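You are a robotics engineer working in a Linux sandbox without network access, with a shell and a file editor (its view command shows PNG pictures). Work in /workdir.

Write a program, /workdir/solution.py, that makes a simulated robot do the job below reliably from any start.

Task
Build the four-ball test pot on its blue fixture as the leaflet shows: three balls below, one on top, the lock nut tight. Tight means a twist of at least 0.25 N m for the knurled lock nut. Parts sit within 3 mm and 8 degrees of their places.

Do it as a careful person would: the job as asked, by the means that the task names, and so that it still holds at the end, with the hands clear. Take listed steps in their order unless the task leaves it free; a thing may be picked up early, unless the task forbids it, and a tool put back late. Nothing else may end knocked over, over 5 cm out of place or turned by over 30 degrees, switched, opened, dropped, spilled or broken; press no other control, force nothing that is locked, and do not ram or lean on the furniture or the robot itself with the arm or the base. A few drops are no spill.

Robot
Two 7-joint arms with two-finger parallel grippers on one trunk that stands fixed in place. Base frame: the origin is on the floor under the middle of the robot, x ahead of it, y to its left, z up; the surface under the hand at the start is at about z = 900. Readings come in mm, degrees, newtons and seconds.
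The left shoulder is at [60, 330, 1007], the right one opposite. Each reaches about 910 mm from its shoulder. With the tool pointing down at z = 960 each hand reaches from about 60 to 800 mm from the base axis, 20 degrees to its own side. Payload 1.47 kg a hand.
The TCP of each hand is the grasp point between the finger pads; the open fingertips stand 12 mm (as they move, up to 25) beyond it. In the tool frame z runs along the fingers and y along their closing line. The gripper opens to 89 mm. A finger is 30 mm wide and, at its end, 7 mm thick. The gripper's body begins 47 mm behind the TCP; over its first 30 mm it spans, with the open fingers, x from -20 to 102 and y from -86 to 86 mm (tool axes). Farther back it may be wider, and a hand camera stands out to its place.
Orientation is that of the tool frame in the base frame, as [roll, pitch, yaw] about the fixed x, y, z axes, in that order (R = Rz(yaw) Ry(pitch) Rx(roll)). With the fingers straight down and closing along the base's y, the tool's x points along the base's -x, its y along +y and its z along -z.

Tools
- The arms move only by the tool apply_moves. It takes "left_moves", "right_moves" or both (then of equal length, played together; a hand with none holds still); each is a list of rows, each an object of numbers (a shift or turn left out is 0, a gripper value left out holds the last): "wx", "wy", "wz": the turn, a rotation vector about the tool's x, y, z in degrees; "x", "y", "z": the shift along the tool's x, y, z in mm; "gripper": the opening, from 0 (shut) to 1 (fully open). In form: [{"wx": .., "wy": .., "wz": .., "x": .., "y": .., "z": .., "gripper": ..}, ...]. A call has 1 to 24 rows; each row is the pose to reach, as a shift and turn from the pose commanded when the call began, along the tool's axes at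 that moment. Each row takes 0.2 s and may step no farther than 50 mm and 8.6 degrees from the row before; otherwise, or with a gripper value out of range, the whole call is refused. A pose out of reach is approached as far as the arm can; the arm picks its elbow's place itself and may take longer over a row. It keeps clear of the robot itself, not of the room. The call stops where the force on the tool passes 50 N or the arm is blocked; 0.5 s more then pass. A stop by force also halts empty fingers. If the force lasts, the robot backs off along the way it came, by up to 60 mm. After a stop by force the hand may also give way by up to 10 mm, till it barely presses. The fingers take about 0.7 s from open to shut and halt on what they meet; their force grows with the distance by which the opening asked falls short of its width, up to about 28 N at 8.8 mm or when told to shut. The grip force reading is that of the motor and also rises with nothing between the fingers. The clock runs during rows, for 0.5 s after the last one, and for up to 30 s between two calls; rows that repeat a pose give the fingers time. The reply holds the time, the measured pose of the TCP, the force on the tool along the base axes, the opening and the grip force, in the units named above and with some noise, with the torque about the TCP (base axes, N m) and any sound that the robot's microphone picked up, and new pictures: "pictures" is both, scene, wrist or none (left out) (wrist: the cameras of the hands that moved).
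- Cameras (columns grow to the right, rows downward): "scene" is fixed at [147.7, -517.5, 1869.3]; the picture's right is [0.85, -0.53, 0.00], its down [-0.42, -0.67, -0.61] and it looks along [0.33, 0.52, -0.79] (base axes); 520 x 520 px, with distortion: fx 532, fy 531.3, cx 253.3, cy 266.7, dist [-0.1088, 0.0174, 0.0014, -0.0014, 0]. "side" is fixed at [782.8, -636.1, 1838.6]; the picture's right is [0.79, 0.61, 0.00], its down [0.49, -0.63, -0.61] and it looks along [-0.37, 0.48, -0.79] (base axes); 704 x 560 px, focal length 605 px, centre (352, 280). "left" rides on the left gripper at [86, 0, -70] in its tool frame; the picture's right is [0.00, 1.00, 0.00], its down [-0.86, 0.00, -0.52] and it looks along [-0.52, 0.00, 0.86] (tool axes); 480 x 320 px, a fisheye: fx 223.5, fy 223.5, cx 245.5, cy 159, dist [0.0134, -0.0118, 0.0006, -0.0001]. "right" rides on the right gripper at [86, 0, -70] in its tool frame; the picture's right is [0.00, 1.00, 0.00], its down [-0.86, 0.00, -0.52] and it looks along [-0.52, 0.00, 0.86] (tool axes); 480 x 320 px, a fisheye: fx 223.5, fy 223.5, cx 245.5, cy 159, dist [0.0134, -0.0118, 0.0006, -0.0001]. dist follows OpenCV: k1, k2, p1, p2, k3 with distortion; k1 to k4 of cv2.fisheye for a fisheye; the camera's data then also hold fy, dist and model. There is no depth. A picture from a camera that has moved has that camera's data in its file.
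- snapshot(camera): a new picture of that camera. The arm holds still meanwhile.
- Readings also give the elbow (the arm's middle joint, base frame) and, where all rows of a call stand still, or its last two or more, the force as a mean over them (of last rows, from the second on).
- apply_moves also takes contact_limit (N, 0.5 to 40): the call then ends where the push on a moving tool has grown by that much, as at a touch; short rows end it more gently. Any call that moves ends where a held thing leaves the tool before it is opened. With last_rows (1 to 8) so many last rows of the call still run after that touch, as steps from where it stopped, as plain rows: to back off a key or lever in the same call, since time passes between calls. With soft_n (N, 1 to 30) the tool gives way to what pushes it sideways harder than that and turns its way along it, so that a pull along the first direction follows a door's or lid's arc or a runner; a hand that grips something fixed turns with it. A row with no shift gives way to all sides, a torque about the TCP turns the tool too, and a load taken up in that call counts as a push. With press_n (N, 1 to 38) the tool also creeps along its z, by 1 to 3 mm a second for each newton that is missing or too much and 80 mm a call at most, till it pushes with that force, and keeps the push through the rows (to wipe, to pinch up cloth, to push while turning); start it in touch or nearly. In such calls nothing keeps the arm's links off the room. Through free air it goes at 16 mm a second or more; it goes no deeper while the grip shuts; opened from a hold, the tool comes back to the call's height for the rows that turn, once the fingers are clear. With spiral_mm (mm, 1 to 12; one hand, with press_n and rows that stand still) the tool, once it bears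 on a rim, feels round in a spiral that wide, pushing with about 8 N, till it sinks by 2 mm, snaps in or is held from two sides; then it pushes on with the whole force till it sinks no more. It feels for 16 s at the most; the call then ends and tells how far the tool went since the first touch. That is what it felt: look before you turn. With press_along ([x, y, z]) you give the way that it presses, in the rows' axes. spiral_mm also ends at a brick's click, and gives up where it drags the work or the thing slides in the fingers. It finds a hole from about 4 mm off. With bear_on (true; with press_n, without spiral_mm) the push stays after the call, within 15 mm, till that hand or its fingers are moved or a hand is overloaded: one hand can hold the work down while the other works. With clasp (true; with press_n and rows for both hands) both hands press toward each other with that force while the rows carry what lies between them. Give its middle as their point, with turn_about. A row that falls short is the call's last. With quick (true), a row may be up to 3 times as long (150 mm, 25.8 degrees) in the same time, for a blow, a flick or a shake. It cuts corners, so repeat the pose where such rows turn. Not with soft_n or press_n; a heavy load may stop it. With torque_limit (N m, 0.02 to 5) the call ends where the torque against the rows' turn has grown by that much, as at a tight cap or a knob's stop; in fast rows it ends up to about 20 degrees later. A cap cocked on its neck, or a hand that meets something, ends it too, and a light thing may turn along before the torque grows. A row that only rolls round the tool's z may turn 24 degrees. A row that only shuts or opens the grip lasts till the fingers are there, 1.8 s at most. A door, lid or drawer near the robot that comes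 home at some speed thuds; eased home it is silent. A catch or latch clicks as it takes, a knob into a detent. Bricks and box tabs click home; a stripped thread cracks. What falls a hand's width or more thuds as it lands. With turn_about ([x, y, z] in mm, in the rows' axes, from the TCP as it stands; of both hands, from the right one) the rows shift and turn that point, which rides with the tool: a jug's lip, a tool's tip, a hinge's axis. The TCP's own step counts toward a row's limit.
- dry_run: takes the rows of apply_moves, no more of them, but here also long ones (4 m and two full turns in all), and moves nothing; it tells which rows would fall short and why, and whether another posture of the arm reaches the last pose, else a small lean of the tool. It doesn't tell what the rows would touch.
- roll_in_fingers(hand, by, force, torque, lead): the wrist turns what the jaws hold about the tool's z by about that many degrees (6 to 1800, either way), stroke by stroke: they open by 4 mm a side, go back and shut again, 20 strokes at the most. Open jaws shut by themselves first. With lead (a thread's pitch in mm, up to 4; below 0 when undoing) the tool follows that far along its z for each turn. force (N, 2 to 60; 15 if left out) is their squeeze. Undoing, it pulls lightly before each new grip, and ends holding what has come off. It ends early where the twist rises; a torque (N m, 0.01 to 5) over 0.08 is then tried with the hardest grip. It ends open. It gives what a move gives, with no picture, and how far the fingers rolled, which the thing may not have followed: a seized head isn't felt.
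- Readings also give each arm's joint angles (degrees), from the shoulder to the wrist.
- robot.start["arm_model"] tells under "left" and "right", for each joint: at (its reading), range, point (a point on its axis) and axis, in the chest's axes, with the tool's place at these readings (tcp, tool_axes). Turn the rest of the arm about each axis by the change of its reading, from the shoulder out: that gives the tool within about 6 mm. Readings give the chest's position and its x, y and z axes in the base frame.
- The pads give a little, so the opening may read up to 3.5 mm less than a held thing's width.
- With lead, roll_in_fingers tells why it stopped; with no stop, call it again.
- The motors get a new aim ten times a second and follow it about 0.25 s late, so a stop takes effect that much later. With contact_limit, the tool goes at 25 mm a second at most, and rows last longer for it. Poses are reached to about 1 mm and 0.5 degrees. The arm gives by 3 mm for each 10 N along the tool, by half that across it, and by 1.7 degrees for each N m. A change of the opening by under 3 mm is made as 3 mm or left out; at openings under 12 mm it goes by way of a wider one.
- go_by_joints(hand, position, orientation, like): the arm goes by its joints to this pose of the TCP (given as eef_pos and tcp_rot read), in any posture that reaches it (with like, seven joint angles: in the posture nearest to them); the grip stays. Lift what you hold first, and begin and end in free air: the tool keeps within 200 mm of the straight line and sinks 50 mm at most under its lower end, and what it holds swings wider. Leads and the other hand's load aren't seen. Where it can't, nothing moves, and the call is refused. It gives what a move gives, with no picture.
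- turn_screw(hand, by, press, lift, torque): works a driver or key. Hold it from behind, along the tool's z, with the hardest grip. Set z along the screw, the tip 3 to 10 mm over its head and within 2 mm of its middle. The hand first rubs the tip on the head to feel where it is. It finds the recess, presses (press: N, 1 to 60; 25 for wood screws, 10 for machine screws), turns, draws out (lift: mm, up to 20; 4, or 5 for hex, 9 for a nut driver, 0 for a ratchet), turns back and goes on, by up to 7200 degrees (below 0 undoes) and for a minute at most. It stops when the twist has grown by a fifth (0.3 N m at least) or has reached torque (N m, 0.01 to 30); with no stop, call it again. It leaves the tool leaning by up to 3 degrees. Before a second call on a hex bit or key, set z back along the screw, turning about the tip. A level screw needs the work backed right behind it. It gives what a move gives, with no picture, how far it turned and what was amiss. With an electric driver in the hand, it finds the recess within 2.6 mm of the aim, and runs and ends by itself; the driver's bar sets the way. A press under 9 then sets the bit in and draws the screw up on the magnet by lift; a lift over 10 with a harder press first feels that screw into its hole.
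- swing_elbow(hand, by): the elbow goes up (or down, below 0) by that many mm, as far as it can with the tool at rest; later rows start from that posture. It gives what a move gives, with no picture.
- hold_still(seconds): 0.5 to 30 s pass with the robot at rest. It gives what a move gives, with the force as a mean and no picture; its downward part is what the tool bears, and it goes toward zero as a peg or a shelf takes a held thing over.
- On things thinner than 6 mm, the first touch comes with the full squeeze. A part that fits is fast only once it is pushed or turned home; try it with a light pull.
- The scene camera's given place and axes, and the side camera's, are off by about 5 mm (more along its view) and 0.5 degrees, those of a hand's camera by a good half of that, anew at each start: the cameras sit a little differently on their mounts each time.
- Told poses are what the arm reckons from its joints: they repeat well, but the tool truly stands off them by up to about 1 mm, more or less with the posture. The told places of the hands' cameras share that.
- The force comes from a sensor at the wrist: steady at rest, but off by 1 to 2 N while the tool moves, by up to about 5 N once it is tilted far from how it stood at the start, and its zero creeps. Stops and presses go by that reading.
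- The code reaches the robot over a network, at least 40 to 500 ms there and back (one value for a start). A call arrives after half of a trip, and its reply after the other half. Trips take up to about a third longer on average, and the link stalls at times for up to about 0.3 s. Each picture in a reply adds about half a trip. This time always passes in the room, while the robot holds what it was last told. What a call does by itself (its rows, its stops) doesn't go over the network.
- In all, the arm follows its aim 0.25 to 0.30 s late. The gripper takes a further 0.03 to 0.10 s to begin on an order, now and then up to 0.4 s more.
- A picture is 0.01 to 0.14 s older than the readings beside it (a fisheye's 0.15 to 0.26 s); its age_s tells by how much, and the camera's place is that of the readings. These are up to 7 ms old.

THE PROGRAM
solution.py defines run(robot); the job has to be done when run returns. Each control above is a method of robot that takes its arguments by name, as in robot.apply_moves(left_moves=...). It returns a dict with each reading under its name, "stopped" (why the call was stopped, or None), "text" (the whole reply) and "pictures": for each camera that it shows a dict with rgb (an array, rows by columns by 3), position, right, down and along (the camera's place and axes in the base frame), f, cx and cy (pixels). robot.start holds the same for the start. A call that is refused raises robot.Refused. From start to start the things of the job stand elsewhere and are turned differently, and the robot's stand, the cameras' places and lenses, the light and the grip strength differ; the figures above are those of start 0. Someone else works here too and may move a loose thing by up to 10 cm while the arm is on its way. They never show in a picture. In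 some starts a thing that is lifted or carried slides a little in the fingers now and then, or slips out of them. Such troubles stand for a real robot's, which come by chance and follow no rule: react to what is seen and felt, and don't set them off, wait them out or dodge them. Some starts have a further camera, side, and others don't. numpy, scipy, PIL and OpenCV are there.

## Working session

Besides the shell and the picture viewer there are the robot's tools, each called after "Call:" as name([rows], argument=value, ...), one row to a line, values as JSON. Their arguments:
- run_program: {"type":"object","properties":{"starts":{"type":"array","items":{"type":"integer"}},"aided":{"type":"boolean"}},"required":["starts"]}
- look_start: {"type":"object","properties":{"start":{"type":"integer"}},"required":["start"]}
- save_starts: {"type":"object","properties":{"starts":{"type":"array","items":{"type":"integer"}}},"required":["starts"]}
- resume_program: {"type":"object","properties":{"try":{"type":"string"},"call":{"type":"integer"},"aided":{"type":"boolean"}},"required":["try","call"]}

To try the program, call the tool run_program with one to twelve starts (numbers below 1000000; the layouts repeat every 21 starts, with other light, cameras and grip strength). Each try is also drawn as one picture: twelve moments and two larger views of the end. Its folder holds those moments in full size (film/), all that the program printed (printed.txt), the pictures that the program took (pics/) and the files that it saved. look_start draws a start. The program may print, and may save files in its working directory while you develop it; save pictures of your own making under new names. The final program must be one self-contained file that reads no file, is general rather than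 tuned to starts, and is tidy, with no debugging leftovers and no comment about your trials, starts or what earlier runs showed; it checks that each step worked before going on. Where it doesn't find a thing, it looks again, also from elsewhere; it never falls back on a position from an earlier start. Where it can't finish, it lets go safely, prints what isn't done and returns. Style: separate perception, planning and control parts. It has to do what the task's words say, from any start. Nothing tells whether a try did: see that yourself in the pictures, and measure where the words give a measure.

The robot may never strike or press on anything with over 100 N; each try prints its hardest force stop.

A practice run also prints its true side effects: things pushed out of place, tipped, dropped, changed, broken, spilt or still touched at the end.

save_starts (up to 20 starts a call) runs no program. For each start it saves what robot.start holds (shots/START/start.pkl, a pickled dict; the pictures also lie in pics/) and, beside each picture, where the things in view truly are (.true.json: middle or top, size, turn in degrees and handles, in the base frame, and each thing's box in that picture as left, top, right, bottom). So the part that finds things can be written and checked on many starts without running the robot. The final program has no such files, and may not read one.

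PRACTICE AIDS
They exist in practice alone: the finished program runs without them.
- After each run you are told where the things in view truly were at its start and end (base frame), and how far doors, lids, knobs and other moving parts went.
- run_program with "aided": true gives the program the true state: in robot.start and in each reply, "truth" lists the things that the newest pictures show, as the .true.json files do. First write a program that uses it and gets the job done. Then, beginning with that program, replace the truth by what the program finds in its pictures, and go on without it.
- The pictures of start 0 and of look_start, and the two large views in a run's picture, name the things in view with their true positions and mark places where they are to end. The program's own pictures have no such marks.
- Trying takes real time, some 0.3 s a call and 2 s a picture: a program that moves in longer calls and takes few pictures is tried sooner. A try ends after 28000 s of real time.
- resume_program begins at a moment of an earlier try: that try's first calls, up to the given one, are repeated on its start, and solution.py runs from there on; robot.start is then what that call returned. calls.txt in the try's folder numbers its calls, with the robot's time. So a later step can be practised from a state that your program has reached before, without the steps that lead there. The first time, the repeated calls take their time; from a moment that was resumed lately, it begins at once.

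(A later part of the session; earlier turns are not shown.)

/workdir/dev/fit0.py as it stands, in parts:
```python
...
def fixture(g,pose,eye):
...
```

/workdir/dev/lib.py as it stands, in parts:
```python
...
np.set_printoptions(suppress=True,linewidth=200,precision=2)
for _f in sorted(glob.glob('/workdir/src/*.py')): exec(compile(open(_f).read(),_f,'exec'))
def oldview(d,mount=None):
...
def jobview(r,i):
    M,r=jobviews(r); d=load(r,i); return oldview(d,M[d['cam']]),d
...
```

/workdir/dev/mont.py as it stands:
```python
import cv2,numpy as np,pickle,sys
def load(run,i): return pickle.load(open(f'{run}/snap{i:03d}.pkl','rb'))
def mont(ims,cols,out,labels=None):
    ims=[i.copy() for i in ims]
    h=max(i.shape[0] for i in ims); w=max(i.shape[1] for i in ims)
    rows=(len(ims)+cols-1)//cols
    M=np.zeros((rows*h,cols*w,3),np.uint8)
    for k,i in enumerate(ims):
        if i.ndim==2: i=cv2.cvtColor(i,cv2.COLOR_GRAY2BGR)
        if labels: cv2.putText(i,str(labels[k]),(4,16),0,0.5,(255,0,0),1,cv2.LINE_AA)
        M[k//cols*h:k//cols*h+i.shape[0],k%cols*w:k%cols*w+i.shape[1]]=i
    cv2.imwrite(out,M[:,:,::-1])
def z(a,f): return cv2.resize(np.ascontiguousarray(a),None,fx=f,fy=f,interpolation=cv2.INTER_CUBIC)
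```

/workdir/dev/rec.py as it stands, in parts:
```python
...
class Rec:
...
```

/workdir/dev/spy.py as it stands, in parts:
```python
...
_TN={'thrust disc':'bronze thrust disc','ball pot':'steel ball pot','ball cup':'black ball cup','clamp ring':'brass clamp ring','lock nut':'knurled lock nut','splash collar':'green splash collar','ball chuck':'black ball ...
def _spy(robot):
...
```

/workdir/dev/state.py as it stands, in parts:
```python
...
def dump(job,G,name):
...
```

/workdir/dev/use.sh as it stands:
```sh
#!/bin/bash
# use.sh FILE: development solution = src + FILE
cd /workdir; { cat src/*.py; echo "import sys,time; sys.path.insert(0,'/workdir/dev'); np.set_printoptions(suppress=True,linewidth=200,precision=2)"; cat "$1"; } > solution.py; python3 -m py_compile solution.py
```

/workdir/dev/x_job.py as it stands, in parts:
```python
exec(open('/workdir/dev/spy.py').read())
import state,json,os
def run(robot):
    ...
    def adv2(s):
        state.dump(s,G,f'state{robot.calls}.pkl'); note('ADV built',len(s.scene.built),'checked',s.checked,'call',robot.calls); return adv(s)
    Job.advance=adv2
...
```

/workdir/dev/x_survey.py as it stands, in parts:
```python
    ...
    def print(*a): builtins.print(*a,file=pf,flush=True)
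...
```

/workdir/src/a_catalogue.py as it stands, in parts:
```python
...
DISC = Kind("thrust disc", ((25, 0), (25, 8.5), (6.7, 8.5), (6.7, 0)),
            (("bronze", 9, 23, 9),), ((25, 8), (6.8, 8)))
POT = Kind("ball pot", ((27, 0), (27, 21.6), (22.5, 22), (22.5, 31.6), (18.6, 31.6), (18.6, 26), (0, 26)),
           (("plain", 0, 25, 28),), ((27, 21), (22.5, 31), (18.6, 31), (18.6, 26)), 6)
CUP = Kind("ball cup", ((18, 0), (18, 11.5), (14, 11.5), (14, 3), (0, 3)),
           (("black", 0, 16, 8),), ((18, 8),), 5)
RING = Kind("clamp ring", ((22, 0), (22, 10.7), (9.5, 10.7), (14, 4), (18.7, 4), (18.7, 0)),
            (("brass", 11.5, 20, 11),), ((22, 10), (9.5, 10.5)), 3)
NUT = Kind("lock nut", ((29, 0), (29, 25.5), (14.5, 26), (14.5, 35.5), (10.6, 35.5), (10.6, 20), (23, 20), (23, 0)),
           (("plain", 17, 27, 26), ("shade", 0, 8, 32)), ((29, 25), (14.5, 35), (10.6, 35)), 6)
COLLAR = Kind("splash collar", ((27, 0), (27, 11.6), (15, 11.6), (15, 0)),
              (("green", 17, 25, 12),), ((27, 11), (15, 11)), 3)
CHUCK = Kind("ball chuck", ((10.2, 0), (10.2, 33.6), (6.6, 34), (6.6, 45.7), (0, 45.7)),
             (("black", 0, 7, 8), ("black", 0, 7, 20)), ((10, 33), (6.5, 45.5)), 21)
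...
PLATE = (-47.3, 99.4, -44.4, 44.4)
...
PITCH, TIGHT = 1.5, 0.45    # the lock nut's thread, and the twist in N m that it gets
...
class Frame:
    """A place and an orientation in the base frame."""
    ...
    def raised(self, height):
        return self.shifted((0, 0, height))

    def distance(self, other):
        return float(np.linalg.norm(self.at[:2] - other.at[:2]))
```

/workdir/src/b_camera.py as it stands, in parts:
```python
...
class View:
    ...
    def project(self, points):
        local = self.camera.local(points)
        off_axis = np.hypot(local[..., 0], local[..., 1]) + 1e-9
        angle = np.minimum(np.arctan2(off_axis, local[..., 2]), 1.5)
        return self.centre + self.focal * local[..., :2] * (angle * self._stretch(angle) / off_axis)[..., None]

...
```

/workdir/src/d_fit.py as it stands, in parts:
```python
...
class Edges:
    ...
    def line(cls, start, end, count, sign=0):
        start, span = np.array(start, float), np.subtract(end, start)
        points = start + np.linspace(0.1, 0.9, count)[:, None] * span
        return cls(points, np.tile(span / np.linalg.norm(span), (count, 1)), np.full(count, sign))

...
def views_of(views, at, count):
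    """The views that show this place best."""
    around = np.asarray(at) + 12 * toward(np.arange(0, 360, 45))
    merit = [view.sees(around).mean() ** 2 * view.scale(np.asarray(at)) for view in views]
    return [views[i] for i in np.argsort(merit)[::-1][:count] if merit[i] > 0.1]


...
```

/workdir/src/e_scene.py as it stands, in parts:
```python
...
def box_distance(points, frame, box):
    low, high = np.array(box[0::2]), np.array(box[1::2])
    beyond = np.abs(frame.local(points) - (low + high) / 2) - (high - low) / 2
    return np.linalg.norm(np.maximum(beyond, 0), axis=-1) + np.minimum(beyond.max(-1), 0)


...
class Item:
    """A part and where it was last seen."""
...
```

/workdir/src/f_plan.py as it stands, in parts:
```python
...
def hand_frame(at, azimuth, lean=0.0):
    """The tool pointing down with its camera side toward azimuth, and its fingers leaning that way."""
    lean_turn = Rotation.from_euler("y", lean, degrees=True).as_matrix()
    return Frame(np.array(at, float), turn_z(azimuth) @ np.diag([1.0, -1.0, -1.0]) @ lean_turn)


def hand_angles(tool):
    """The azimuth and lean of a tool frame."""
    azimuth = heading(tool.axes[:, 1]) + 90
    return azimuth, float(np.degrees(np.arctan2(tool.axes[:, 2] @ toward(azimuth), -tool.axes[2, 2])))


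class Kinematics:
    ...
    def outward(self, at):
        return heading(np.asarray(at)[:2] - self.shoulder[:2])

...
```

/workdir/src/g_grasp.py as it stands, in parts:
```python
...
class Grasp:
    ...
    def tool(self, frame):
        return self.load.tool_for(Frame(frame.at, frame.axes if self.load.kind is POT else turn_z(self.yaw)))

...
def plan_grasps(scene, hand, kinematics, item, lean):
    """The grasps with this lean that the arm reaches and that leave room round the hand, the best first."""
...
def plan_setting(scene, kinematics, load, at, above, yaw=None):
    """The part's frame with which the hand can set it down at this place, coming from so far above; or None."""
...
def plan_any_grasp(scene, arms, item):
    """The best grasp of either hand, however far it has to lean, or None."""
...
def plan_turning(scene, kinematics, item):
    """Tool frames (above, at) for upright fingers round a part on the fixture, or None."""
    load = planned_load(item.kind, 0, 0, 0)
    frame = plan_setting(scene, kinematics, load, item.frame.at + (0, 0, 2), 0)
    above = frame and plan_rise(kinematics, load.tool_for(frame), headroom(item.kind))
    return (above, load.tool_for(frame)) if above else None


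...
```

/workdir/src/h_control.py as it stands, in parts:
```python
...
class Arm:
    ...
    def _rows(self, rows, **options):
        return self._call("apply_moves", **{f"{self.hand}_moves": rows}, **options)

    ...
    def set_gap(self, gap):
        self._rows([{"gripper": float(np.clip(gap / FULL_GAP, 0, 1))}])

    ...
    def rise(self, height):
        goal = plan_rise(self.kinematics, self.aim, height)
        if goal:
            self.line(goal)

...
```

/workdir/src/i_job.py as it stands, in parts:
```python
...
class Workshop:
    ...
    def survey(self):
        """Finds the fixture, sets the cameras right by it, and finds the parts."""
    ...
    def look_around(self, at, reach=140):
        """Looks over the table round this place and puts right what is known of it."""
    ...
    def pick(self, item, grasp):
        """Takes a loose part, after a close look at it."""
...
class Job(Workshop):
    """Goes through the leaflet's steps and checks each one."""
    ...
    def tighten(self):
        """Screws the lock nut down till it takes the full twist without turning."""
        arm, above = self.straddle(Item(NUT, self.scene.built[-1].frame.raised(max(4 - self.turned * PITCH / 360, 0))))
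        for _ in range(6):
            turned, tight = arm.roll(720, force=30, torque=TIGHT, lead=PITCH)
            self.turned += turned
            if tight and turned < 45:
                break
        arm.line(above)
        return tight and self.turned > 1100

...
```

```bash
cd /workdir; grep -n -B9 -A12 'trio_error 50' runs/020_start45/log.txt | sed -E "s/ q\[.*//; s/'//g; s/, /,/g; s/ +/ /g" | cut -c1-220 | grep -v snap; grep -B6 -A3 'TROUBLE' runs/020_start45/log.txt | sed -E "s/ q\[.*//; s/'//g; s/, /,/g; s/ +/ /g" | cut -c1-320; grep -h 'roll_' runs/020_start4*/log.txt | grep -v 720, | sed -E "s/ q\[.*//; s/'//g; s/, /,/g; s/ +/ /g" | cut -c1-220; grep -c press_n runs/020*/log.txt
```

```text
188- # stack disc[ 0. 0. 16.] pot[ 0. -32. 37.] cup[ 0. 0. 53.] ball[-7. 2. 57.]T51 ball[ 5. 6. 57.]T56 ball[ 3. -7. 57.]T40
189-152 240.9 apply r 1x{gripper: 0.0} > [535.0,-106.0,1021.0] [179.9,-0.1,25.6] g0.0 gf20.7 F[0.1,-0.2,-0.3] M[0.04,0.0,0.01] 
190-153 242.8 apply r 2x{x: 60.55,y: 0.57,z: 18.74,wz: 0.39} > [589.6,-81.4,1003.0] [180.0,0.2,25.0] g0.0 gf21.3 F[0.3,-0.1,-0.3] M[0.03,0.03,-0.01] 
191-154 244.9 apply r 7x{x: 0.26,y: -0.38,z: 20.42} {contact_limit: 4} > [589.9,-81.0,985.3] [-180.0,0.0,25.0] g0.0 gf21.1 F[-0.2,-0.6,3.6] M[0.03,0.03,0.01] 
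192-155 245.8 apply r 1x{x: 0.07,y: -0.53,z: -16.86} > [589.5,-80.4,998.7] [180.0,0.3,25.1] g0.0 gf20.9 F[0.1,0.0,-0.8] M[0.0,0.0,-0.01] 
193-156 247.7 apply r 2x{x: -60.79,y: 0.06,z: -21.86,wz: 0.11} > [535.2,-106.2,1021.0] [179.9,0.2,25.1] g0.0 gf20.6 F[0.0,-0.3,-0.3] M[0.06,-0.01,0.0] 
195- # stack disc[ 0. 0. 16.] pot[ 0. -32. 37.] cup[ 0. 0. 53.] ball[-7. 2. 57.]T51 ball[ 5. 6. 57.]T56 ball[ 3. -7. 57.]T38
196: # trio_error 50
197-158 249.3 apply r 2x{x: 60.63,y: -0.07,z: 12.7,wz: -0.11} > [589.4,-80.1,1007.7] [180.0,0.2,25.1] g0.0 gf21.1 F[-0.1,-0.3,-0.6] M[0.04,-0.02,0.0] 
198-159 251.0 apply r 1x{gripper: 0.54} > [589.7,-79.9,1008.2] [180.0,0.2,25.1] g47.6 gf0.1 F[-0.2,-0.5,-0.2] M[0.09,-0.04,0.0] 
199-160 253.7 apply r 10x{x: -0.07,y: 0.4,z: 29.97} {contact_limit: 3.0} > [589.7,-80.4,978.0] [180.0,0.2,25.1] g47.6 gf0.1 F[0.0,-0.3,-0.3] M[0.05,-0.01,0.0] 
200-161 256.4 roll_ r {by: 50.48172052181397,force: 10} > [589.8,-80.8,985.2] [180.0,0.1,25.1] g0.0 gf22.1 F[0.0,-0.1,2.5] M[0.05,0.01,0.0] the jaws are shut,and hold nothing {fingers rolled: 0.0,strokes: 0}
201-162 257.5 apply r 1x{x: 0.08,y: -0.31,z: -22.88} > [589.6,-80.7,1007.8] [180.0,0.1,25.1] g0.0 gf22.7 F[-0.1,-0.1,0.1] M[0.03,-0.03,0.0] 
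202-163 258.8 apply r 2x{x: -60.86,y: -0.19,z: -12.63,wz: 0.11} > [534.8,-106.8,1020.3] [180.0,0.1,25.1] g0.0 gf22.6 F[-0.1,0.1,0.2] M[0.0,-0.02,0.0] 
204- # stack disc[ 0. 0. 16.] pot[ 0. -32. 37.] cup[ 0. 0. 53.] ball[-7. 0. 57.]T37 ball[ 4. 6. 57.]T69 ball[ 4. -6. 57.]T29
205-165 259.9 apply r 1x{gripper: 0.0} > [535.1,-106.5,1020.0] [180.0,0.2,25.1] g0.0 gf22.6 F[0.0,0.1,-0.3] M[0.0,-0.01,0.0] 
206-166 261.8 apply r 2x{x: 60.73,y: -0.32,z: 18.06,wz: -0.11} > [589.0,-81.1,1002.3] [180.0,0.1,25.1] g0.0 gf22.6 F[0.0,0.2,-0.4] M[-0.01,0.0,0.0] 
207-167 263.9 apply r 7x{x: 0.46,y: -0.12,z: 20.07} {contact_limit: 4} > [589.7,-80.7,985.4] [180.0,0.0,25.1] g0.0 gf22.8 F[0.2,-0.4,3.6] M[0.06,0.06,-0.01] 
208-168 265.6 apply r 1x{x: 0.12,y: -0.17,z: -16.76} > [589.1,-80.4,998.0] [180.0,0.2,25.1] g0.0 gf22.5 F[0.1,-0.1,0.0] M[0.01,0.01,-0.01] 
204 322.2 apply r 10x{x: -2.72,y: 1.16,z: 29.59} {contact_limit: 3.0} > [768.3,-304.0,929.3] [-179.8,-5.0,1.9] g30.9 gf0.0 F[0.1,0.2,0.0] M[-0.01,0.01,0.0] 
205 323.5 apply r 1x{gripper: 0.0} > [768.3,-304.0,929.0] [-179.8,-5.0,1.9] g11.9 gf28.1 F[0.0,0.1,-0.3] M[-0.01,-0.01,0.0] 
206 324.6 apply r 2x{x: 1.74,z: -19.92} > [768.6,-304.2,948.8] [-179.8,-5.0,1.9] g11.9 gf28.1 F[-0.4,-0.1,-0.3] M[0.02,-0.06,-0.01] 
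207 326.1 apply r 3x{x: -39.19,y: -0.02,z: -80.47} > [721.8,-306.2,1022.7] [-179.9,-4.7,1.9] g11.9 gf28.2 F[0.1,0.1,-1.4] M[-0.02,0.01,-0.01] 
208 327.5 apply r 9x{x: -116.74,y: -233.07,z: -13.17,wx: 2.01,wz: -23.02} > [691.0,-249.0,1025.9] [179.8,-5.0,7.9] g0.0 gf23.1 F[-0.1,0.1,0.1] M[0.0,-0.02,-0.01] stopped in row 3 (right hand): the held thing left the tool; the commanded pose is now the measured one {heard: thud,stopped in row 3 (right hand): the held t
209 328.8 apply r 1x{gripper: 0.23} > [691.1,-249.3,1026.1] [179.8,-5.0,7.8] g20.7 gf0.1 F[0.0,0.1,0.1] M[0.0,0.0,-0.01] 
 # TROUBLE the test ball has slipped from the fingers [ 691.1 -249.3 1026.1]
 # ADV built 7 checked 7 call 209
210 330.0 apply r 1x{gripper: 1.0} > [691.1,-249.3,1026.1] [179.8,-5.0,7.8] g88.7 gf0.0 F[-0.1,0.0,0.0] M[0.02,-0.02,0.0] 
211 331.2 apply r 2x{x: -41.73,y: -0.32,z: -23.56,wx: 0.17,wy: -5.0,wz: 0.62} > [648.4,-254.2,1045.1] [180.0,-0.1,7.4] g88.7 gf0.0 F[0.4,0.3,-0.4] M[-0.02,0.05,-0.01] 
200 412.2 roll_ l {by: 720.0,force: 30,torque: 0.45,lead: 1.5} > [590.5,70.3,975.3] [179.2,0.0,-26.2] g72.4 gf0.0 F[-0.1,0.4,-0.2] M[-0.06,-0.03,-0.01] {fingers rolled: 720.0,strokes: 6}
201 462.9 roll_ l {by: 720.0,force: 30,torque: 0.45,lead: 1.5} > [590.2,70.3,973.4] [-179.8,-0.5,-159.1] g72.1 gf0.0 F[0.0,0.9,0.0] M[-0.14,-0.01,0.0] the twist at the wrist rose to the torque asked for {fingers rolled: 
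202 475.6 roll_ l {by: 720.0,force: 30,torque: 0.45,lead: 1.5} > [590.5,70.2,973.2] [-179.8,-0.4,-165.5] g71.6 gf0.0 F[0.4,0.9,0.0] M[-0.13,0.05,0.0] the twist at the wrist rose to the torque asked for {fingers rolled: 2
145 217.9 roll_ l {by: -53.7939778072241,force: 10} > [590.8,20.2,978.3] [179.9,-0.2,23.7] g53.7 gf0.0 F[0.2,0.0,-0.1] M[-0.02,0.03,0.0] {fingers rolled: -54.0,strokes: 1}
218 367.1 roll_ l {by: 720.0,force: 30,torque: 0.45,lead: 1.5} > [589.9,20.4,973.8] [179.7,0.1,-30.5] g71.5 gf0.0 F[0.1,-0.1,-0.3] M[0.0,0.01,0.01] {fingers rolled: 720.0,strokes: 6}
219 425.6 roll_ l {by: 720.0,force: 30,torque: 0.45,lead: 1.5} > [590.1,19.8,971.7] [179.5,-0.3,-29.8] g71.5 gf0.0 F[0.2,0.0,-0.1] M[-0.01,0.04,0.0] the twist at the wrist rose to the torque asked for {fingers rolled: 71
220 437.1 roll_ l {by: 720.0,force: 30,torque: 0.45,lead: 1.5} > [590.5,19.7,971.7] [179.7,-0.4,-36.2] g71.5 gf0.1 F[0.3,0.0,-0.2] M[-0.01,0.05,0.0] the twist at the wrist rose to the torque asked for {fingers rolled: 2.
146 242.9 roll_ r {by: -25.92673840707191,force: 10} > [590.0,-78.4,978.5] [179.9,0.0,51.5] g53.6 gf0.0 F[0.1,-0.1,0.0] M[0.0,0.02,-0.01] {fingers rolled: -26.0,strokes: 1}
206 383.3 roll_ r {by: 720.0,force: 30,torque: 0.45,lead: 1.5} > [589.8,-78.6,974.8] [179.7,0.1,25.5] g72.4 gf0.0 F[0.0,0.3,-0.2] M[-0.06,-0.01,0.0] {fingers rolled: 720.0,strokes: 6}
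207 442.8 roll_ r {by: 720.0,force: 30,torque: 0.45,lead: 1.5} > [590.1,-78.3,973.0] [179.9,-0.1,26.5] g72.4 gf0.1 F[0.0,0.0,-0.3] M[0.01,0.01,-0.01] the twist at the wrist rose to the torque asked for {fingers rolled: 7
208 455.4 roll_ r {by: 720.0,force: 30,torque: 0.45,lead: 1.5} > [591.0,-78.5,972.8] [179.9,0.0,7.3] g72.4 gf0.1 F[0.1,0.1,-0.1] M[-0.03,0.04,0.0] the twist at the wrist rose to the torque asked for {fingers rolled: 10.0
161 256.4 roll_ r {by: 50.48172052181397,force: 10} > [589.8,-80.8,985.2] [180.0,0.1,25.1] g0.0 gf22.1 F[0.0,-0.1,2.5] M[0.05,0.01,0.0] the jaws are shut,and hold nothing {fingers rolled: 0.0,strokes: 0}
175 281.3 roll_ r {by: 58.92257569411822,force: 10} > [589.8,-80.5,977.8] [-179.8,0.0,-33.8] g53.7 gf0.0 F[0.0,-0.1,0.2] M[0.01,-0.01,0.0] {fingers rolled: 59.0,strokes: 1}
255 448.2 roll_ r {by: 720.0,force: 30,torque: 0.45,lead: 1.5} > [589.4,-80.2,972.7] [-179.3,0.2,25.1] g72.4 gf0.0 F[0.0,-0.1,-0.2] M[0.04,0.01,0.0] {fingers rolled: 720.0,strokes: 6}
256 500.2 roll_ r {by: 720.0,force: 30,torque: 0.45,lead: 1.5} > [589.8,-80.3,971.0] [-178.9,0.5,24.4] g72.8 gf0.0 F[-0.1,-0.2,-0.2] M[0.04,-0.02,0.0] {fingers rolled: 720.0,strokes: 6}
257 512.2 roll_ r {by: 720.0,force: 30,torque: 0.45,lead: 1.5} > [590.4,-80.3,971.6] [-179.6,0.5,17.0] g71.7 gf0.2 F[-0.1,0.1,-0.2] M[-0.01,-0.02,-0.01] the twist at the wrist rose to the torque asked for {fingers rolled
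233 445.1 roll_ r {by: 720.0,force: 30,torque: 0.45,lead: 1.5} > [690.2,-79.7,975.8] [179.9,-0.1,21.2] g71.9 gf0.0 F[-1.0,0.1,-0.4] M[-0.01,-0.14,0.0] {fingers rolled: 720.0,strokes: 6}
234 503.6 roll_ r {by: 720.0,force: 30,torque: 0.45,lead: 1.5} > [690.3,-80.1,973.6] [179.9,0.7,21.9] g71.5 gf0.1 F[-1.0,0.2,-0.7] M[-0.02,-0.13,-0.01] the twist at the wrist rose to the torque asked for {fingers rolled:
235 516.0 roll_ r {by: 720.0,force: 30,torque: 0.45,lead: 1.5} > [691.2,-79.8,973.3] [-180.0,0.7,14.4] g71.5 gf0.2 F[-1.3,-0.1,-0.8] M[0.02,-0.18,-0.01] the twist at the wrist rose to the torque asked for {fingers rolled
165 311.9 roll_ r {by: -23.301995994276087,force: 10} > [640.2,-29.2,978.4] [-180.0,0.0,50.9] g53.6 gf0.1 F[-0.1,0.0,0.5] M[0.0,-0.01,0.0] {fingers rolled: -23.0,strokes: 1}
226 460.4 roll_ r {by: 720.0,force: 30,torque: 0.45,lead: 1.5} > [640.5,-30.8,975.7] [-179.7,0.0,27.0] g71.6 gf0.1 F[0.0,-0.1,0.5] M[0.0,0.02,0.0] {fingers rolled: 720.0,strokes: 6}
227 520.8 roll_ r {by: 720.0,force: 30,torque: 0.45,lead: 1.5} > [639.6,-30.7,974.2] [-179.6,-0.1,27.8] g71.6 gf0.0 F[0.1,0.2,0.5] M[-0.03,0.04,-0.01] the twist at the wrist rose to the torque asked for {fingers rolled: 
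228 533.2 roll_ r {by: 720.0,force: 30,torque: 0.45,lead: 1.5} > [640.0,-31.3,974.5] [-179.8,-0.1,22.0] g71.9 gf0.1 F[0.0,0.0,0.4] M[-0.01,0.03,-0.01] the twist at the wrist rose to the torque asked for {fingers rolled: 
161 273.0 roll_ r {by: -32.07371952560094,force: 10} > [589.0,71.9,978.4] [179.8,0.1,69.4] g53.5 gf0.1 F[-0.3,-0.1,0.1] M[0.01,-0.05,0.0] {fingers rolled: -32.0,strokes: 1}
222 418.9 roll_ l {by: 720.0,force: 30,torque: 0.45,lead: 1.5} > [590.0,69.5,975.8] [179.4,-0.2,-26.1] g72.0 gf0.1 F[0.3,0.0,0.1] M[-0.02,0.06,0.01] {fingers rolled: 720.0,strokes: 6}
223 468.3 roll_ l {by: 720.0,force: 30,torque: 0.45,lead: 1.5} > [589.8,69.6,974.2] [179.8,-0.5,-145.4] g72.8 gf0.0 F[0.4,0.3,-0.1] M[-0.06,0.07,0.0] the twist at the wrist rose to the torque asked for {fingers rolled: 6
224 481.2 roll_ l {by: 720.0,force: 30,torque: 0.45,lead: 1.5} > [590.8,69.7,974.3] [179.7,-0.4,-162.6] g72.5 gf0.0 F[0.3,0.5,-0.3] M[-0.1,0.05,0.0] the twist at the wrist rose to the torque asked for {fingers rolled: 11
149 263.6 roll_ r {by: 35.18208017378641,force: 10} > [590.0,69.4,978.3] [179.8,0.1,1.7] g54.0 gf0.0 F[0.0,0.2,0.2] M[-0.03,0.0,0.0] {fingers rolled: 35.0,strokes: 1}
213 410.5 roll_ l {by: 720.0,force: 30,torque: 0.45,lead: 1.5} > [589.2,69.0,975.8] [179.7,-0.5,154.0] g71.5 gf0.0 F[0.1,-0.7,-0.1] M[0.11,0.03,0.01] {fingers rolled: 720.0,strokes: 5}
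214 478.4 roll_ l {by: 720.0,force: 30,torque: 0.45,lead: 1.5} > [590.6,68.3,975.0] [-179.9,0.4,-24.4] g71.5 gf0.1 F[-0.3,-0.6,-0.5] M[0.1,-0.04,0.01] the twist at the wrist rose to the torque asked for {fingers rolled: 
215 490.7 roll_ l {by: 720.0,force: 30,torque: 0.45,lead: 1.5} > [591.1,68.2,975.3] [179.9,0.4,-30.2] g71.5 gf0.1 F[0.1,-0.7,-0.4] M[0.11,0.02,0.0] the twist at the wrist rose to the torque asked for {fingers rolled: 1.0
runs/020_start42/log.txt:1
runs/020_start43/log.txt:2
runs/020_start44/log.txt:0
runs/020_start45/log.txt:1
runs/020_start46/log.txt:1
runs/020_start47/log.txt:3
runs/020_start48/log.txt:2
runs/020_start49/log.txt:4
```

```bash
cd /workdir; python3 - <<'E'
def sub(p,a,b,n=1):
    p='/workdir/src/'+p; s=open(p).read(); assert s.count(a)>=1,(p,a); open(p,'w').write(s.replace(a,b))
sub('g_grasp.py','frame = plan_setting(scene, kinematics, load, item.frame.at + (0, 0, 2), 0)','frame = plan_setting(scene, kinematics, load, item.frame.at, 0)')
sub('i_job.py','self.scene.built[-1].frame.raised(max(4 - self.turned * PITCH / 360, 0))','self.scene.built[-1].frame.raised(max(6 - self.turned * PITCH / 360, 2))')
E
cat > dev/x_drop.py <<'E'
exec(open('/workdir/dev/spy.py').read())
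import state,json,os
def run(robot):
    robot=Rec(robot); note=_spy(robot); G=globals()
    job=robot.job=Job(robot); job.survey(); sc=job.scene
    rng=np.random.default_rng(int(abs(sc.fixture.at[0]*1000))%100000); cases=[]
    for kind in (POT,NUT,CHUCK,CUP,RING,DISC,COLLAR):
        try:
            item=[i for i in sc.loose if i.kind is kind]
            if not item: continue
            item=item[0]; turn=rng.choice([0,20,45,80] if kind in (POT,NUT,CHUCK) else [0,30,60,80,80]); lean=max(turn-35,0)
            gs=[g for h,k in job.kinematics.items() for g in plan_grasps(sc,h,k,item,lean)[:1]]
            g=min(gs,key=lambda g:g.cost) if gs else plan_any_grasp(sc,job.kinematics,item)
            arm=job.pick(item,g)
            P=np.array([(x,y,900.) for x in range(380,600,10) for y in range(-300,301,10)]); room=replace(sc,fixture=None).distance(P+(0,0,5)); fd=box_distance(P+(0,0,5),sc.fixture,(*PLATE,0,12))
            edge=kind in (DISC,COLLAR,RING) and rng.random()<.6
            sco=np.minimum(room,90)-(3*np.abs(fd-4) if edge else 2*np.maximum(80-fd,0))+rng.random(len(P))*15-0.1*np.linalg.norm(P-arm.kinematics.shoulder,axis=1)
            at=P[np.argmax(sco)]; l0=hand_angles(arm.aim)[1]
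            t=hand_frame(at+(0,0,rng.uniform(95,130)),arm.kinematics.outward(at)+rng.uniform(-30,30),l0-turn)
            arm.rise(70); arm.line(t)
            w=2*kind.radius; arm.load=None; a=rng.uniform(0,6.28); v=rng.choice([0,25])
            arm._rows([dict(x=v*k*np.cos(a)*.5,y=v*k*np.sin(a),**({'gripper':(w+8)/89} if k==1 else {})) for k in (1,2)]); arm.aim=arm.tool
            robot.hold_still(seconds=2); arm.rise(40)
            n=robot.n; robot.seen={}; keep=list(sc.loose); state.dump(job,G,f'state{robot.calls}.pkl'); c=robot.calls
            job.look_around(arm.tool.at)
            ts=[t for k,t in robot.seen.items() if k[0]==_TN[kind.name]]
            cases.append(dict(kind=kind.name,snaps=(n,robot.n),call=c,at=at,truth=ts[-1] if ts else None)); pickle.dump(cases,open('cases.pkl','wb'))
            print(kind.name,'turn',turn,'edge',edge,'call',c,'->',ts and ((np.array(ts[-1]['centre'])-at).round(),ts[-1]['tilt']),'found' if any(i.kind is kind for i in sc.loose) else '')
            if ts and not any(i.kind is kind for i in sc.loose):
                t=ts[-1]; sc.loose.append(Item(kind,Frame(np.array([*t['centre'][:2],900.]))))
        except Trouble as t:
            print('trouble',t); job.arm.load=None
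            try: job.arm.set_gap(89); job.arm.rise(60)
            except Trouble: pass
E
dev/use.sh dev/x_drop.py
```

```text
(no output)
```

Call:
run_program(starts=[50,51,52,53], aided=true)

```text
start 50: the program ran to its end; ended at 273 s after 188 calls; force stops 0; side effects: none; picture: runs/021_start50/film.png
truly, at the start (base frame, mm): bronze thrust disc middle [264.0, 190.0, 904.0], turned 12.0 degrees; steel ball pot middle [571.0, 442.0, 916.0], turned 135.0 degrees; black ball cup middle [682.0, 176.0, 906.0], turned 15.0 degrees; steel test ball middle [528.0, 178.0, 906.0], turned -95.0 degrees; steel test ball middle [523.0, -8.0, 906.0], turned 32.0 degrees; steel test ball middle [573.0, -1.0, 906.0], turned 156.0 degrees; steel test ball middle [724.0, 43.0, 906.0], turned 20.0 degrees; brass clamp ring middle [621.0, -219.0, 905.0], turned -162.0 degrees; black ball chuck middle [393.0, -73.0, 923.0], turned -88.0 degrees; green splash collar middle [786.0, -85.0, 906.0], turned 74.0 degrees; knurled lock nut middle [652.0, -102.0, 918.0], turned -38.0 degrees; ball board middle [490.0, -100.0, 908.0], turned -90.0 degrees
truly, at the end (base frame, mm): bronze thrust disc middle [262.0, 188.0, 904.0], turned 12.0 degrees; steel ball pot middle [326.0, 210.0, 917.0], turned -9.0 degrees; black ball cup middle [376.0, 117.0, 906.0], turned -29.0 degrees; steel test ball middle [528.0, 178.0, 906.0], turned -95.0 degrees; steel test ball middle [523.0, -8.0, 906.0], turned 32.0 degrees; steel test ball middle [573.0, -1.0, 906.0], turned 156.0 degrees; steel test ball middle [724.0, 43.0, 906.0], turned 20.0 degrees; brass clamp ring middle [372.0, 220.0, 911.0], turned -25.0 degrees; black ball chuck middle [387.0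, 294.0, 910.0], turned -72.0 degrees; green splash collar middle [355.0, -178.0, 906.0], turned 78.0 degrees; knurled lock nut middle [382.0, -294.0, 918.0], turned -37.0 degrees; ball board middle [490.0, -100.0, 908.0], turned -90.0 degrees; pressure gauge middle [495.0, 680.0, 930.0], turned -90.0 degrees; copper gasket middle [495.0, 738.0, 917.0], turned -90.0 degrees; peg board middle [495.0, 750.0, 911.0], turned -90.0 degrees
ball pot turn 80 edge False call 56 -> (array([-65.,  -8.,  19.]), 12) found
lock nut turn 0 edge False call 79 -> (array([  2., -14.,  18.]), 0) found
ball chuck turn 45 edge False call 102 -> (array([-3., -6., 10.]), 90) 
ball cup turn 30 edge False call 124 -> (array([-4., 27.,  6.]), 0) found
clamp ring turn 60 edge False call 146 -> (array([-97.,   5.,  12.]), 163) 
trouble the fingers met something on their way to the thrust disc
splash collar turn 30 edge False call 177 -> (array([-25.,  -8.,   6.]), 0) found

start 51: the program ran to its end; ended at 273 s after 176 calls; force stops 0; side effects: none; picture: runs/021_start51/film.png
truly, at the start (base frame, mm): bronze thrust disc middle [689.0, 257.0, 904.0], turned -89.0 degrees; steel ball pot middle [662.0, 396.0, 916.0], turned -14.0 degrees; black ball cup middle [482.0, 247.0, 906.0], turned 147.0 degrees; steel test ball middle [393.0, 144.0, 906.0], turned 38.0 degrees; steel test ball middle [780.0, -19.0, 906.0], turned 143.0 degrees; steel test ball middle [542.0, 247.0, 906.0], turned 107.0 degrees; steel test ball middle [472.0, 186.0, 906.0], turned -32.0 degrees; brass clamp ring middle [561.0, -120.0, 905.0], turned 80.0 degrees; black ball chuck middle [500.0, 135.0, 923.0], turned -116.0 degrees; green splash collar middle [776.0, -149.0, 906.0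], turned 10.0 degrees; knurled lock nut middle [613.0, -231.0, 918.0], turned 75.0 degrees; ball board middle [490.0, -50.0, 908.0], turned -90.0 degrees
truly, at the end (base frame, mm): bronze thrust disc middle [381.0, -111.0, 904.0], turned -134.0 degrees; steel ball pot middle [323.0, 263.0, 916.0], turned -48.0 degrees; black ball cup middle [430.0, 294.0, 906.0], turned 150.0 degrees; steel test ball middle [393.0, 144.0, 906.0], turned 38.0 degrees; steel test ball middle [780.0, -19.0, 906.0], turned 143.0 degrees; steel test ball middle [542.0, 247.0, 906.0], turned 107.0 degrees; steel test ball middle [472.0, 186.0, 906.0], turned -32.0 degrees; brass clamp ring middle [565.0, -114.0, 905.0], turned 86.0 degrees; black ball chuck middle [380.0, 20.0, 923.0], turned -165.0 degrees; green splash collar middle [859.0, -143.0, 906.0], turned 13.0 degrees; knurled lock nut middle [347.0, -276.0, 918.0], turned 57.0 degrees; ball board middle [490.0, -50.0, 908.0], turned -90.0 degrees; lab balance cord middle [1159.0, -152.0, 1006.0]
ball pot turn 80 edge False call 57 -> (array([-57., -17.,  16.]), 0) found
lock nut turn 45 edge False call 80 -> (array([-43.,   4.,  18.]), 0) found
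ball chuck turn 0 edge False call 103 -> (array([ 0.,  0., 23.]), 0) found
ball cup turn 0 edge False call 125 -> (array([0., 4., 6.]), 0) found
trouble the clamp ring has slipped from the fingers
thrust disc turn 0 edge False call 157 -> (array([ 1., -1.,  4.]), 0) found
trouble the splash collar is not where it was

start 52: the program ran to its end; ended at 295 s after 160 calls; force stops 0; side effects: none; picture: runs/021_start52/film.png
truly, at the start (base frame, mm): bronze thrust disc middle [541.0, 118.0, 904.0], turned -33.0 degrees; steel ball pot middle [593.0, 280.0, 916.0], turned 121.0 degrees; black ball cup middle [693.0, -5.0, 906.0], turned -169.0 degrees; steel test ball middle [601.0, -101.0, 906.0], turned -21.0 degrees; steel test ball middle [521.0, 142.0, 906.0], turned -28.0 degrees; steel test ball middle [660.0, -355.0, 906.0], turned 53.0 degrees; steel test ball middle [676.0, -293.0, 906.0], turned 137.0 degrees; brass clamp ring middle [668.0, 164.0, 905.0], turned -101.0 degrees; black ball chuck middle [747.0, -184.0, 923.0], turned 75.0 degrees; green splash collar middle [388.0, 62.0, 906.0], turned 41.0 degrees; knurled lock nut middle [667.0, -149.0, 918.0], turned -5.0 degrees; ball board middle [490.0, -200.0, 908.0], turned -90.0 degrees
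truly, at the end (base frame, mm): bronze thrust disc middle [272.0, 293.0, 904.0], turned -155.0 degrees; steel ball pot middle [500.0, 233.0, 916.0], turned 15.0 degrees; black ball cup middle [242.0, 323.0, 906.0], turned -109.0 degrees; steel test ball middle [601.0, -101.0, 906.0], turned -21.0 degrees; steel test ball middle [519.0, 144.0, 906.0], turned -30.0 degrees; steel test ball middle [660.0, -355.0, 906.0], turned 53.0 degrees; steel test ball middle [676.0, -293.0, 906.0], turned 137.0 degrees; brass clamp ring middle [502.0, 12.0, 905.0], turned -91.0 degrees; black ball chuck middle [331.0, 233.0, 910.0], turned 72.0 degrees; green splash collar middle [417.0, 127.0, 906.0], turned 86.0 degrees; knurled lock nut middle [666.0, -153.0, 918.0], turned -4.0 degrees; ball board middle [490.0, -200.0, 908.0], turned -90.0 degrees; leaflet middle [909.0, 28.0, 1033.0], turned -89.0 degrees
trouble the ball pot has slipped from the fingers
trouble the lock nut has slipped from the fingers
ball chuck turn 80 edge False call 79 -> (array([-49.,  23.,  10.]), 90) 
ball cup turn 80 edge False call 101 -> (array([-138.,   23.,    6.]), 180) found
trouble the hand fell short
thrust disc turn 60 edge False call 137 -> (array([-118.,   -7.,    4.]), 180) found
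trouble the hand fell short

start 53: the program ran to its end; ended at 349 s after 202 calls; force stops 0; side effects: none; picture: runs/021_start53/film.png
truly, at the start (base frame, mm): bronze thrust disc middle [665.0, 4.0, 904.0], turned 20.0 degrees; steel ball pot middle [619.0, 484.0, 916.0], turned 40.0 degrees; black ball cup middle [629.0, 268.0, 906.0], turned -35.0 degrees; steel test ball middle [476.0, -183.0, 906.0], turned 162.0 degrees; steel test ball middle [671.0, -134.0, 906.0], turned 12.0 degrees; steel test ball middle [547.0, 237.0, 906.0], turned -121.0 degrees; steel test ball middle [560.0, -30.0, 906.0], turned -139.0 degrees; brass clamp ring middle [434.0, 246.0, 905.0], turned 172.0 degrees; black ball chuck middle [491.0, 85.0, 923.0], turned -172.0 degrees; green splash collar middle [766.0, 0.0, 906.0], turned -11.0 degrees; knurled lock nut middle [846.0, -17.0, 918.0], turned 89.0 degrees; ball board middle [490.0, -50.0, 908.0], turned -90.0 degrees
truly, at the end (base frame, mm): bronze thrust disc middle [586.0, -21.0, 904.0], turned 42.0 degrees; steel ball pot middle [430.0, 108.0, 916.0], turned -3.0 degrees; black ball cup middle [234.0, -238.0, 906.0], turned -6.0 degrees; steel test ball middle [476.0, -183.0, 906.0], turned 162.0 degrees; steel test ball middle [671.0, -134.0, 906.0], turned 12.0 degrees; steel test ball middle [547.0, 237.0, 906.0], turned -121.0 degrees; steel test ball middle [521.0, -60.0, 906.0], turned 125.0 degrees; brass clamp ring middle [629.0, -45.0, 905.0], turned -97.0 degrees; black ball chuck middle [380.0, -11.0, 923.0], turned 144.0 degrees; green splash collar middle [487.0, 157.0, 906.0], turned 165.0 degrees; knurled lock nut middle [321.0, -248.0, 918.0], turned 66.0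 degrees; ball board middle [490.0, -50.0, 908.0], turned -90.0 degrees; leaflet middle [827.0, 275.0, 1033.0], turned -91.0 degrees
ball pot turn 45 edge False call 52 -> (array([50., -2., 16.]), 0) found
lock nut turn 20 edge False call 75 -> (array([-59., -18.,  18.]), 0) found
ball chuck turn 0 edge False call 98 -> (array([ 0., -1., 23.]), 0) found
ball cup turn 80 edge False call 121 -> (array([-146.,  -98.,    6.]), 0) found
clamp ring turn 0 edge True call 144 -> (array([  49., -114.,    5.]), 0) found
thrust disc turn 0 edge True call 167 -> (array([ -4., -91.,   4.]), 180) found
splash collar turn 0 edge True call 190 -> (array([-53.,  -3.,   6.]), 180) found
```

```bash
cd /workdir; for s in 51 52; do grep -B3 'TROUBLE.*slipped' runs/021_start$s/log.txt | sed -E "s/ q\[.*//; s/'//g; s/, /,/g; s/ +/ /g; s/ M\[[^]]*\]//" | cut -c1-250; done; cat > dev/t_tmp.py <<'E'
from lib import *
ims=[];lab=[]
for r in sorted(glob.glob('runs/021_*')):
    for c in pickle.load(open(r+'/cases.pkl','rb')):
        t=c['truth']
        if t and (t['tilt'] or c['kind'] in('ball cup','clamp ring')):
            V=[jobview(r,i)[0] for i in range(*c['snaps'])]; at=np.array(t['centre'],float)
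            for v in views_of(V,at,2):
                u,w=v.project(at).round().astype(int); im=np.pad(v.rgb.astype(np.uint8),((60,60),(60,60),(0,0)))
                ims.append(zoom(im[w+15:w+105,u+15:u+105],2.5)); lab.append(f"{r[-2:]} {c['kind'].split()[1]} {t['tilt']}")
print(t)
mont(ims,6,'v/b.png',lab)
E
python3 dev/t_tmp.py
```

```text
142 223.1 apply l 2x{x: 8.45,z: -18.13} > [559.6,-119.4,951.1] [-180.0,-24.9,-41.9] g43.1 gf24.1 F[0.8,-0.3,-0.4] 
143 224.2 apply l 2x{x: 29.58,z: -63.44} > [559.3,-119.2,1021.1] [-180.0,-24.9,-41.9] g34.1 gf0.1 F[0.8,-0.6,0.2] stopped in row 2 (left hand): the held thing left the tool; the commanded pose is now the measured one {stopped in row 2 (left hand): th
144 225.6 apply l 1x{gripper: 0.63} > [559.1,-119.3,1021.1] [-180.0,-24.9,-41.9] g56.1 gf0.1 F[0.7,-0.5,0.3] 
 # TROUBLE the clamp ring has slipped from the fingers [ 559.1 -119.3 1021.1]
52 106.7 apply l 2x{x: 12.16,z: -68.94} > [605.7,257.1,1019.7] [-179.8,-10.0,120.8] g54.0 gf26.3 F[0.1,-0.1,-5.1] 
53 109.9 apply l 16x{x: 76.43,y: -203.97,z: 23.55,wx: 24.69,wy: -29.43,wz: 111.38} > [443.2,229.2,1012.6] [179.9,23.8,36.7] g44.1 gf0.1 F[-0.9,-0.2,0.6] stopped in row 13 (left hand): the held thing left the tool; the commanded pose is now the measur
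54 111.2 apply l 1x{gripper: 0.74} > [443.2,229.0,1012.6] [179.8,23.8,36.6] g65.9 gf0.1 F[-0.7,0.2,0.5] 
 # TROUBLE the ball pot has slipped from the fingers [ 443.2 229. 1012.6]
--
63 129.7 apply r 2x{z: -20.0} > [667.7,-148.7,949.3] [179.8,-0.1,16.5] g58.3 gf0.0 F[0.1,-0.1,0.6] 
64 130.6 apply r 2x{z: -70.0} > [667.3,-148.3,957.1] [179.9,-0.1,16.6] g48.1 gf0.0 F[-0.2,0.2,0.6] stopped in row 1 (right hand): the held thing left the tool; the commanded pose is now the measured one {stopped in row 1 (right hand): the held thing 
65 131.9 apply r 1x{gripper: 0.79} > [667.3,-148.4,956.6] [-180.0,0.0,16.6] g69.9 gf0.0 F[0.0,0.0,-0.1] 
 # TROUBLE the lock nut has slipped from the fingers [ 667.3 -148.4 956.6]
{'name': 'green splash collar', 'centre': [487.0, 157.0, 906.0], 'size': [54.0, 54.0, 12.0], 'yaw': 165.0, 'tilt': 180, 'foot_top_z': [900.0, 912.0]}
```

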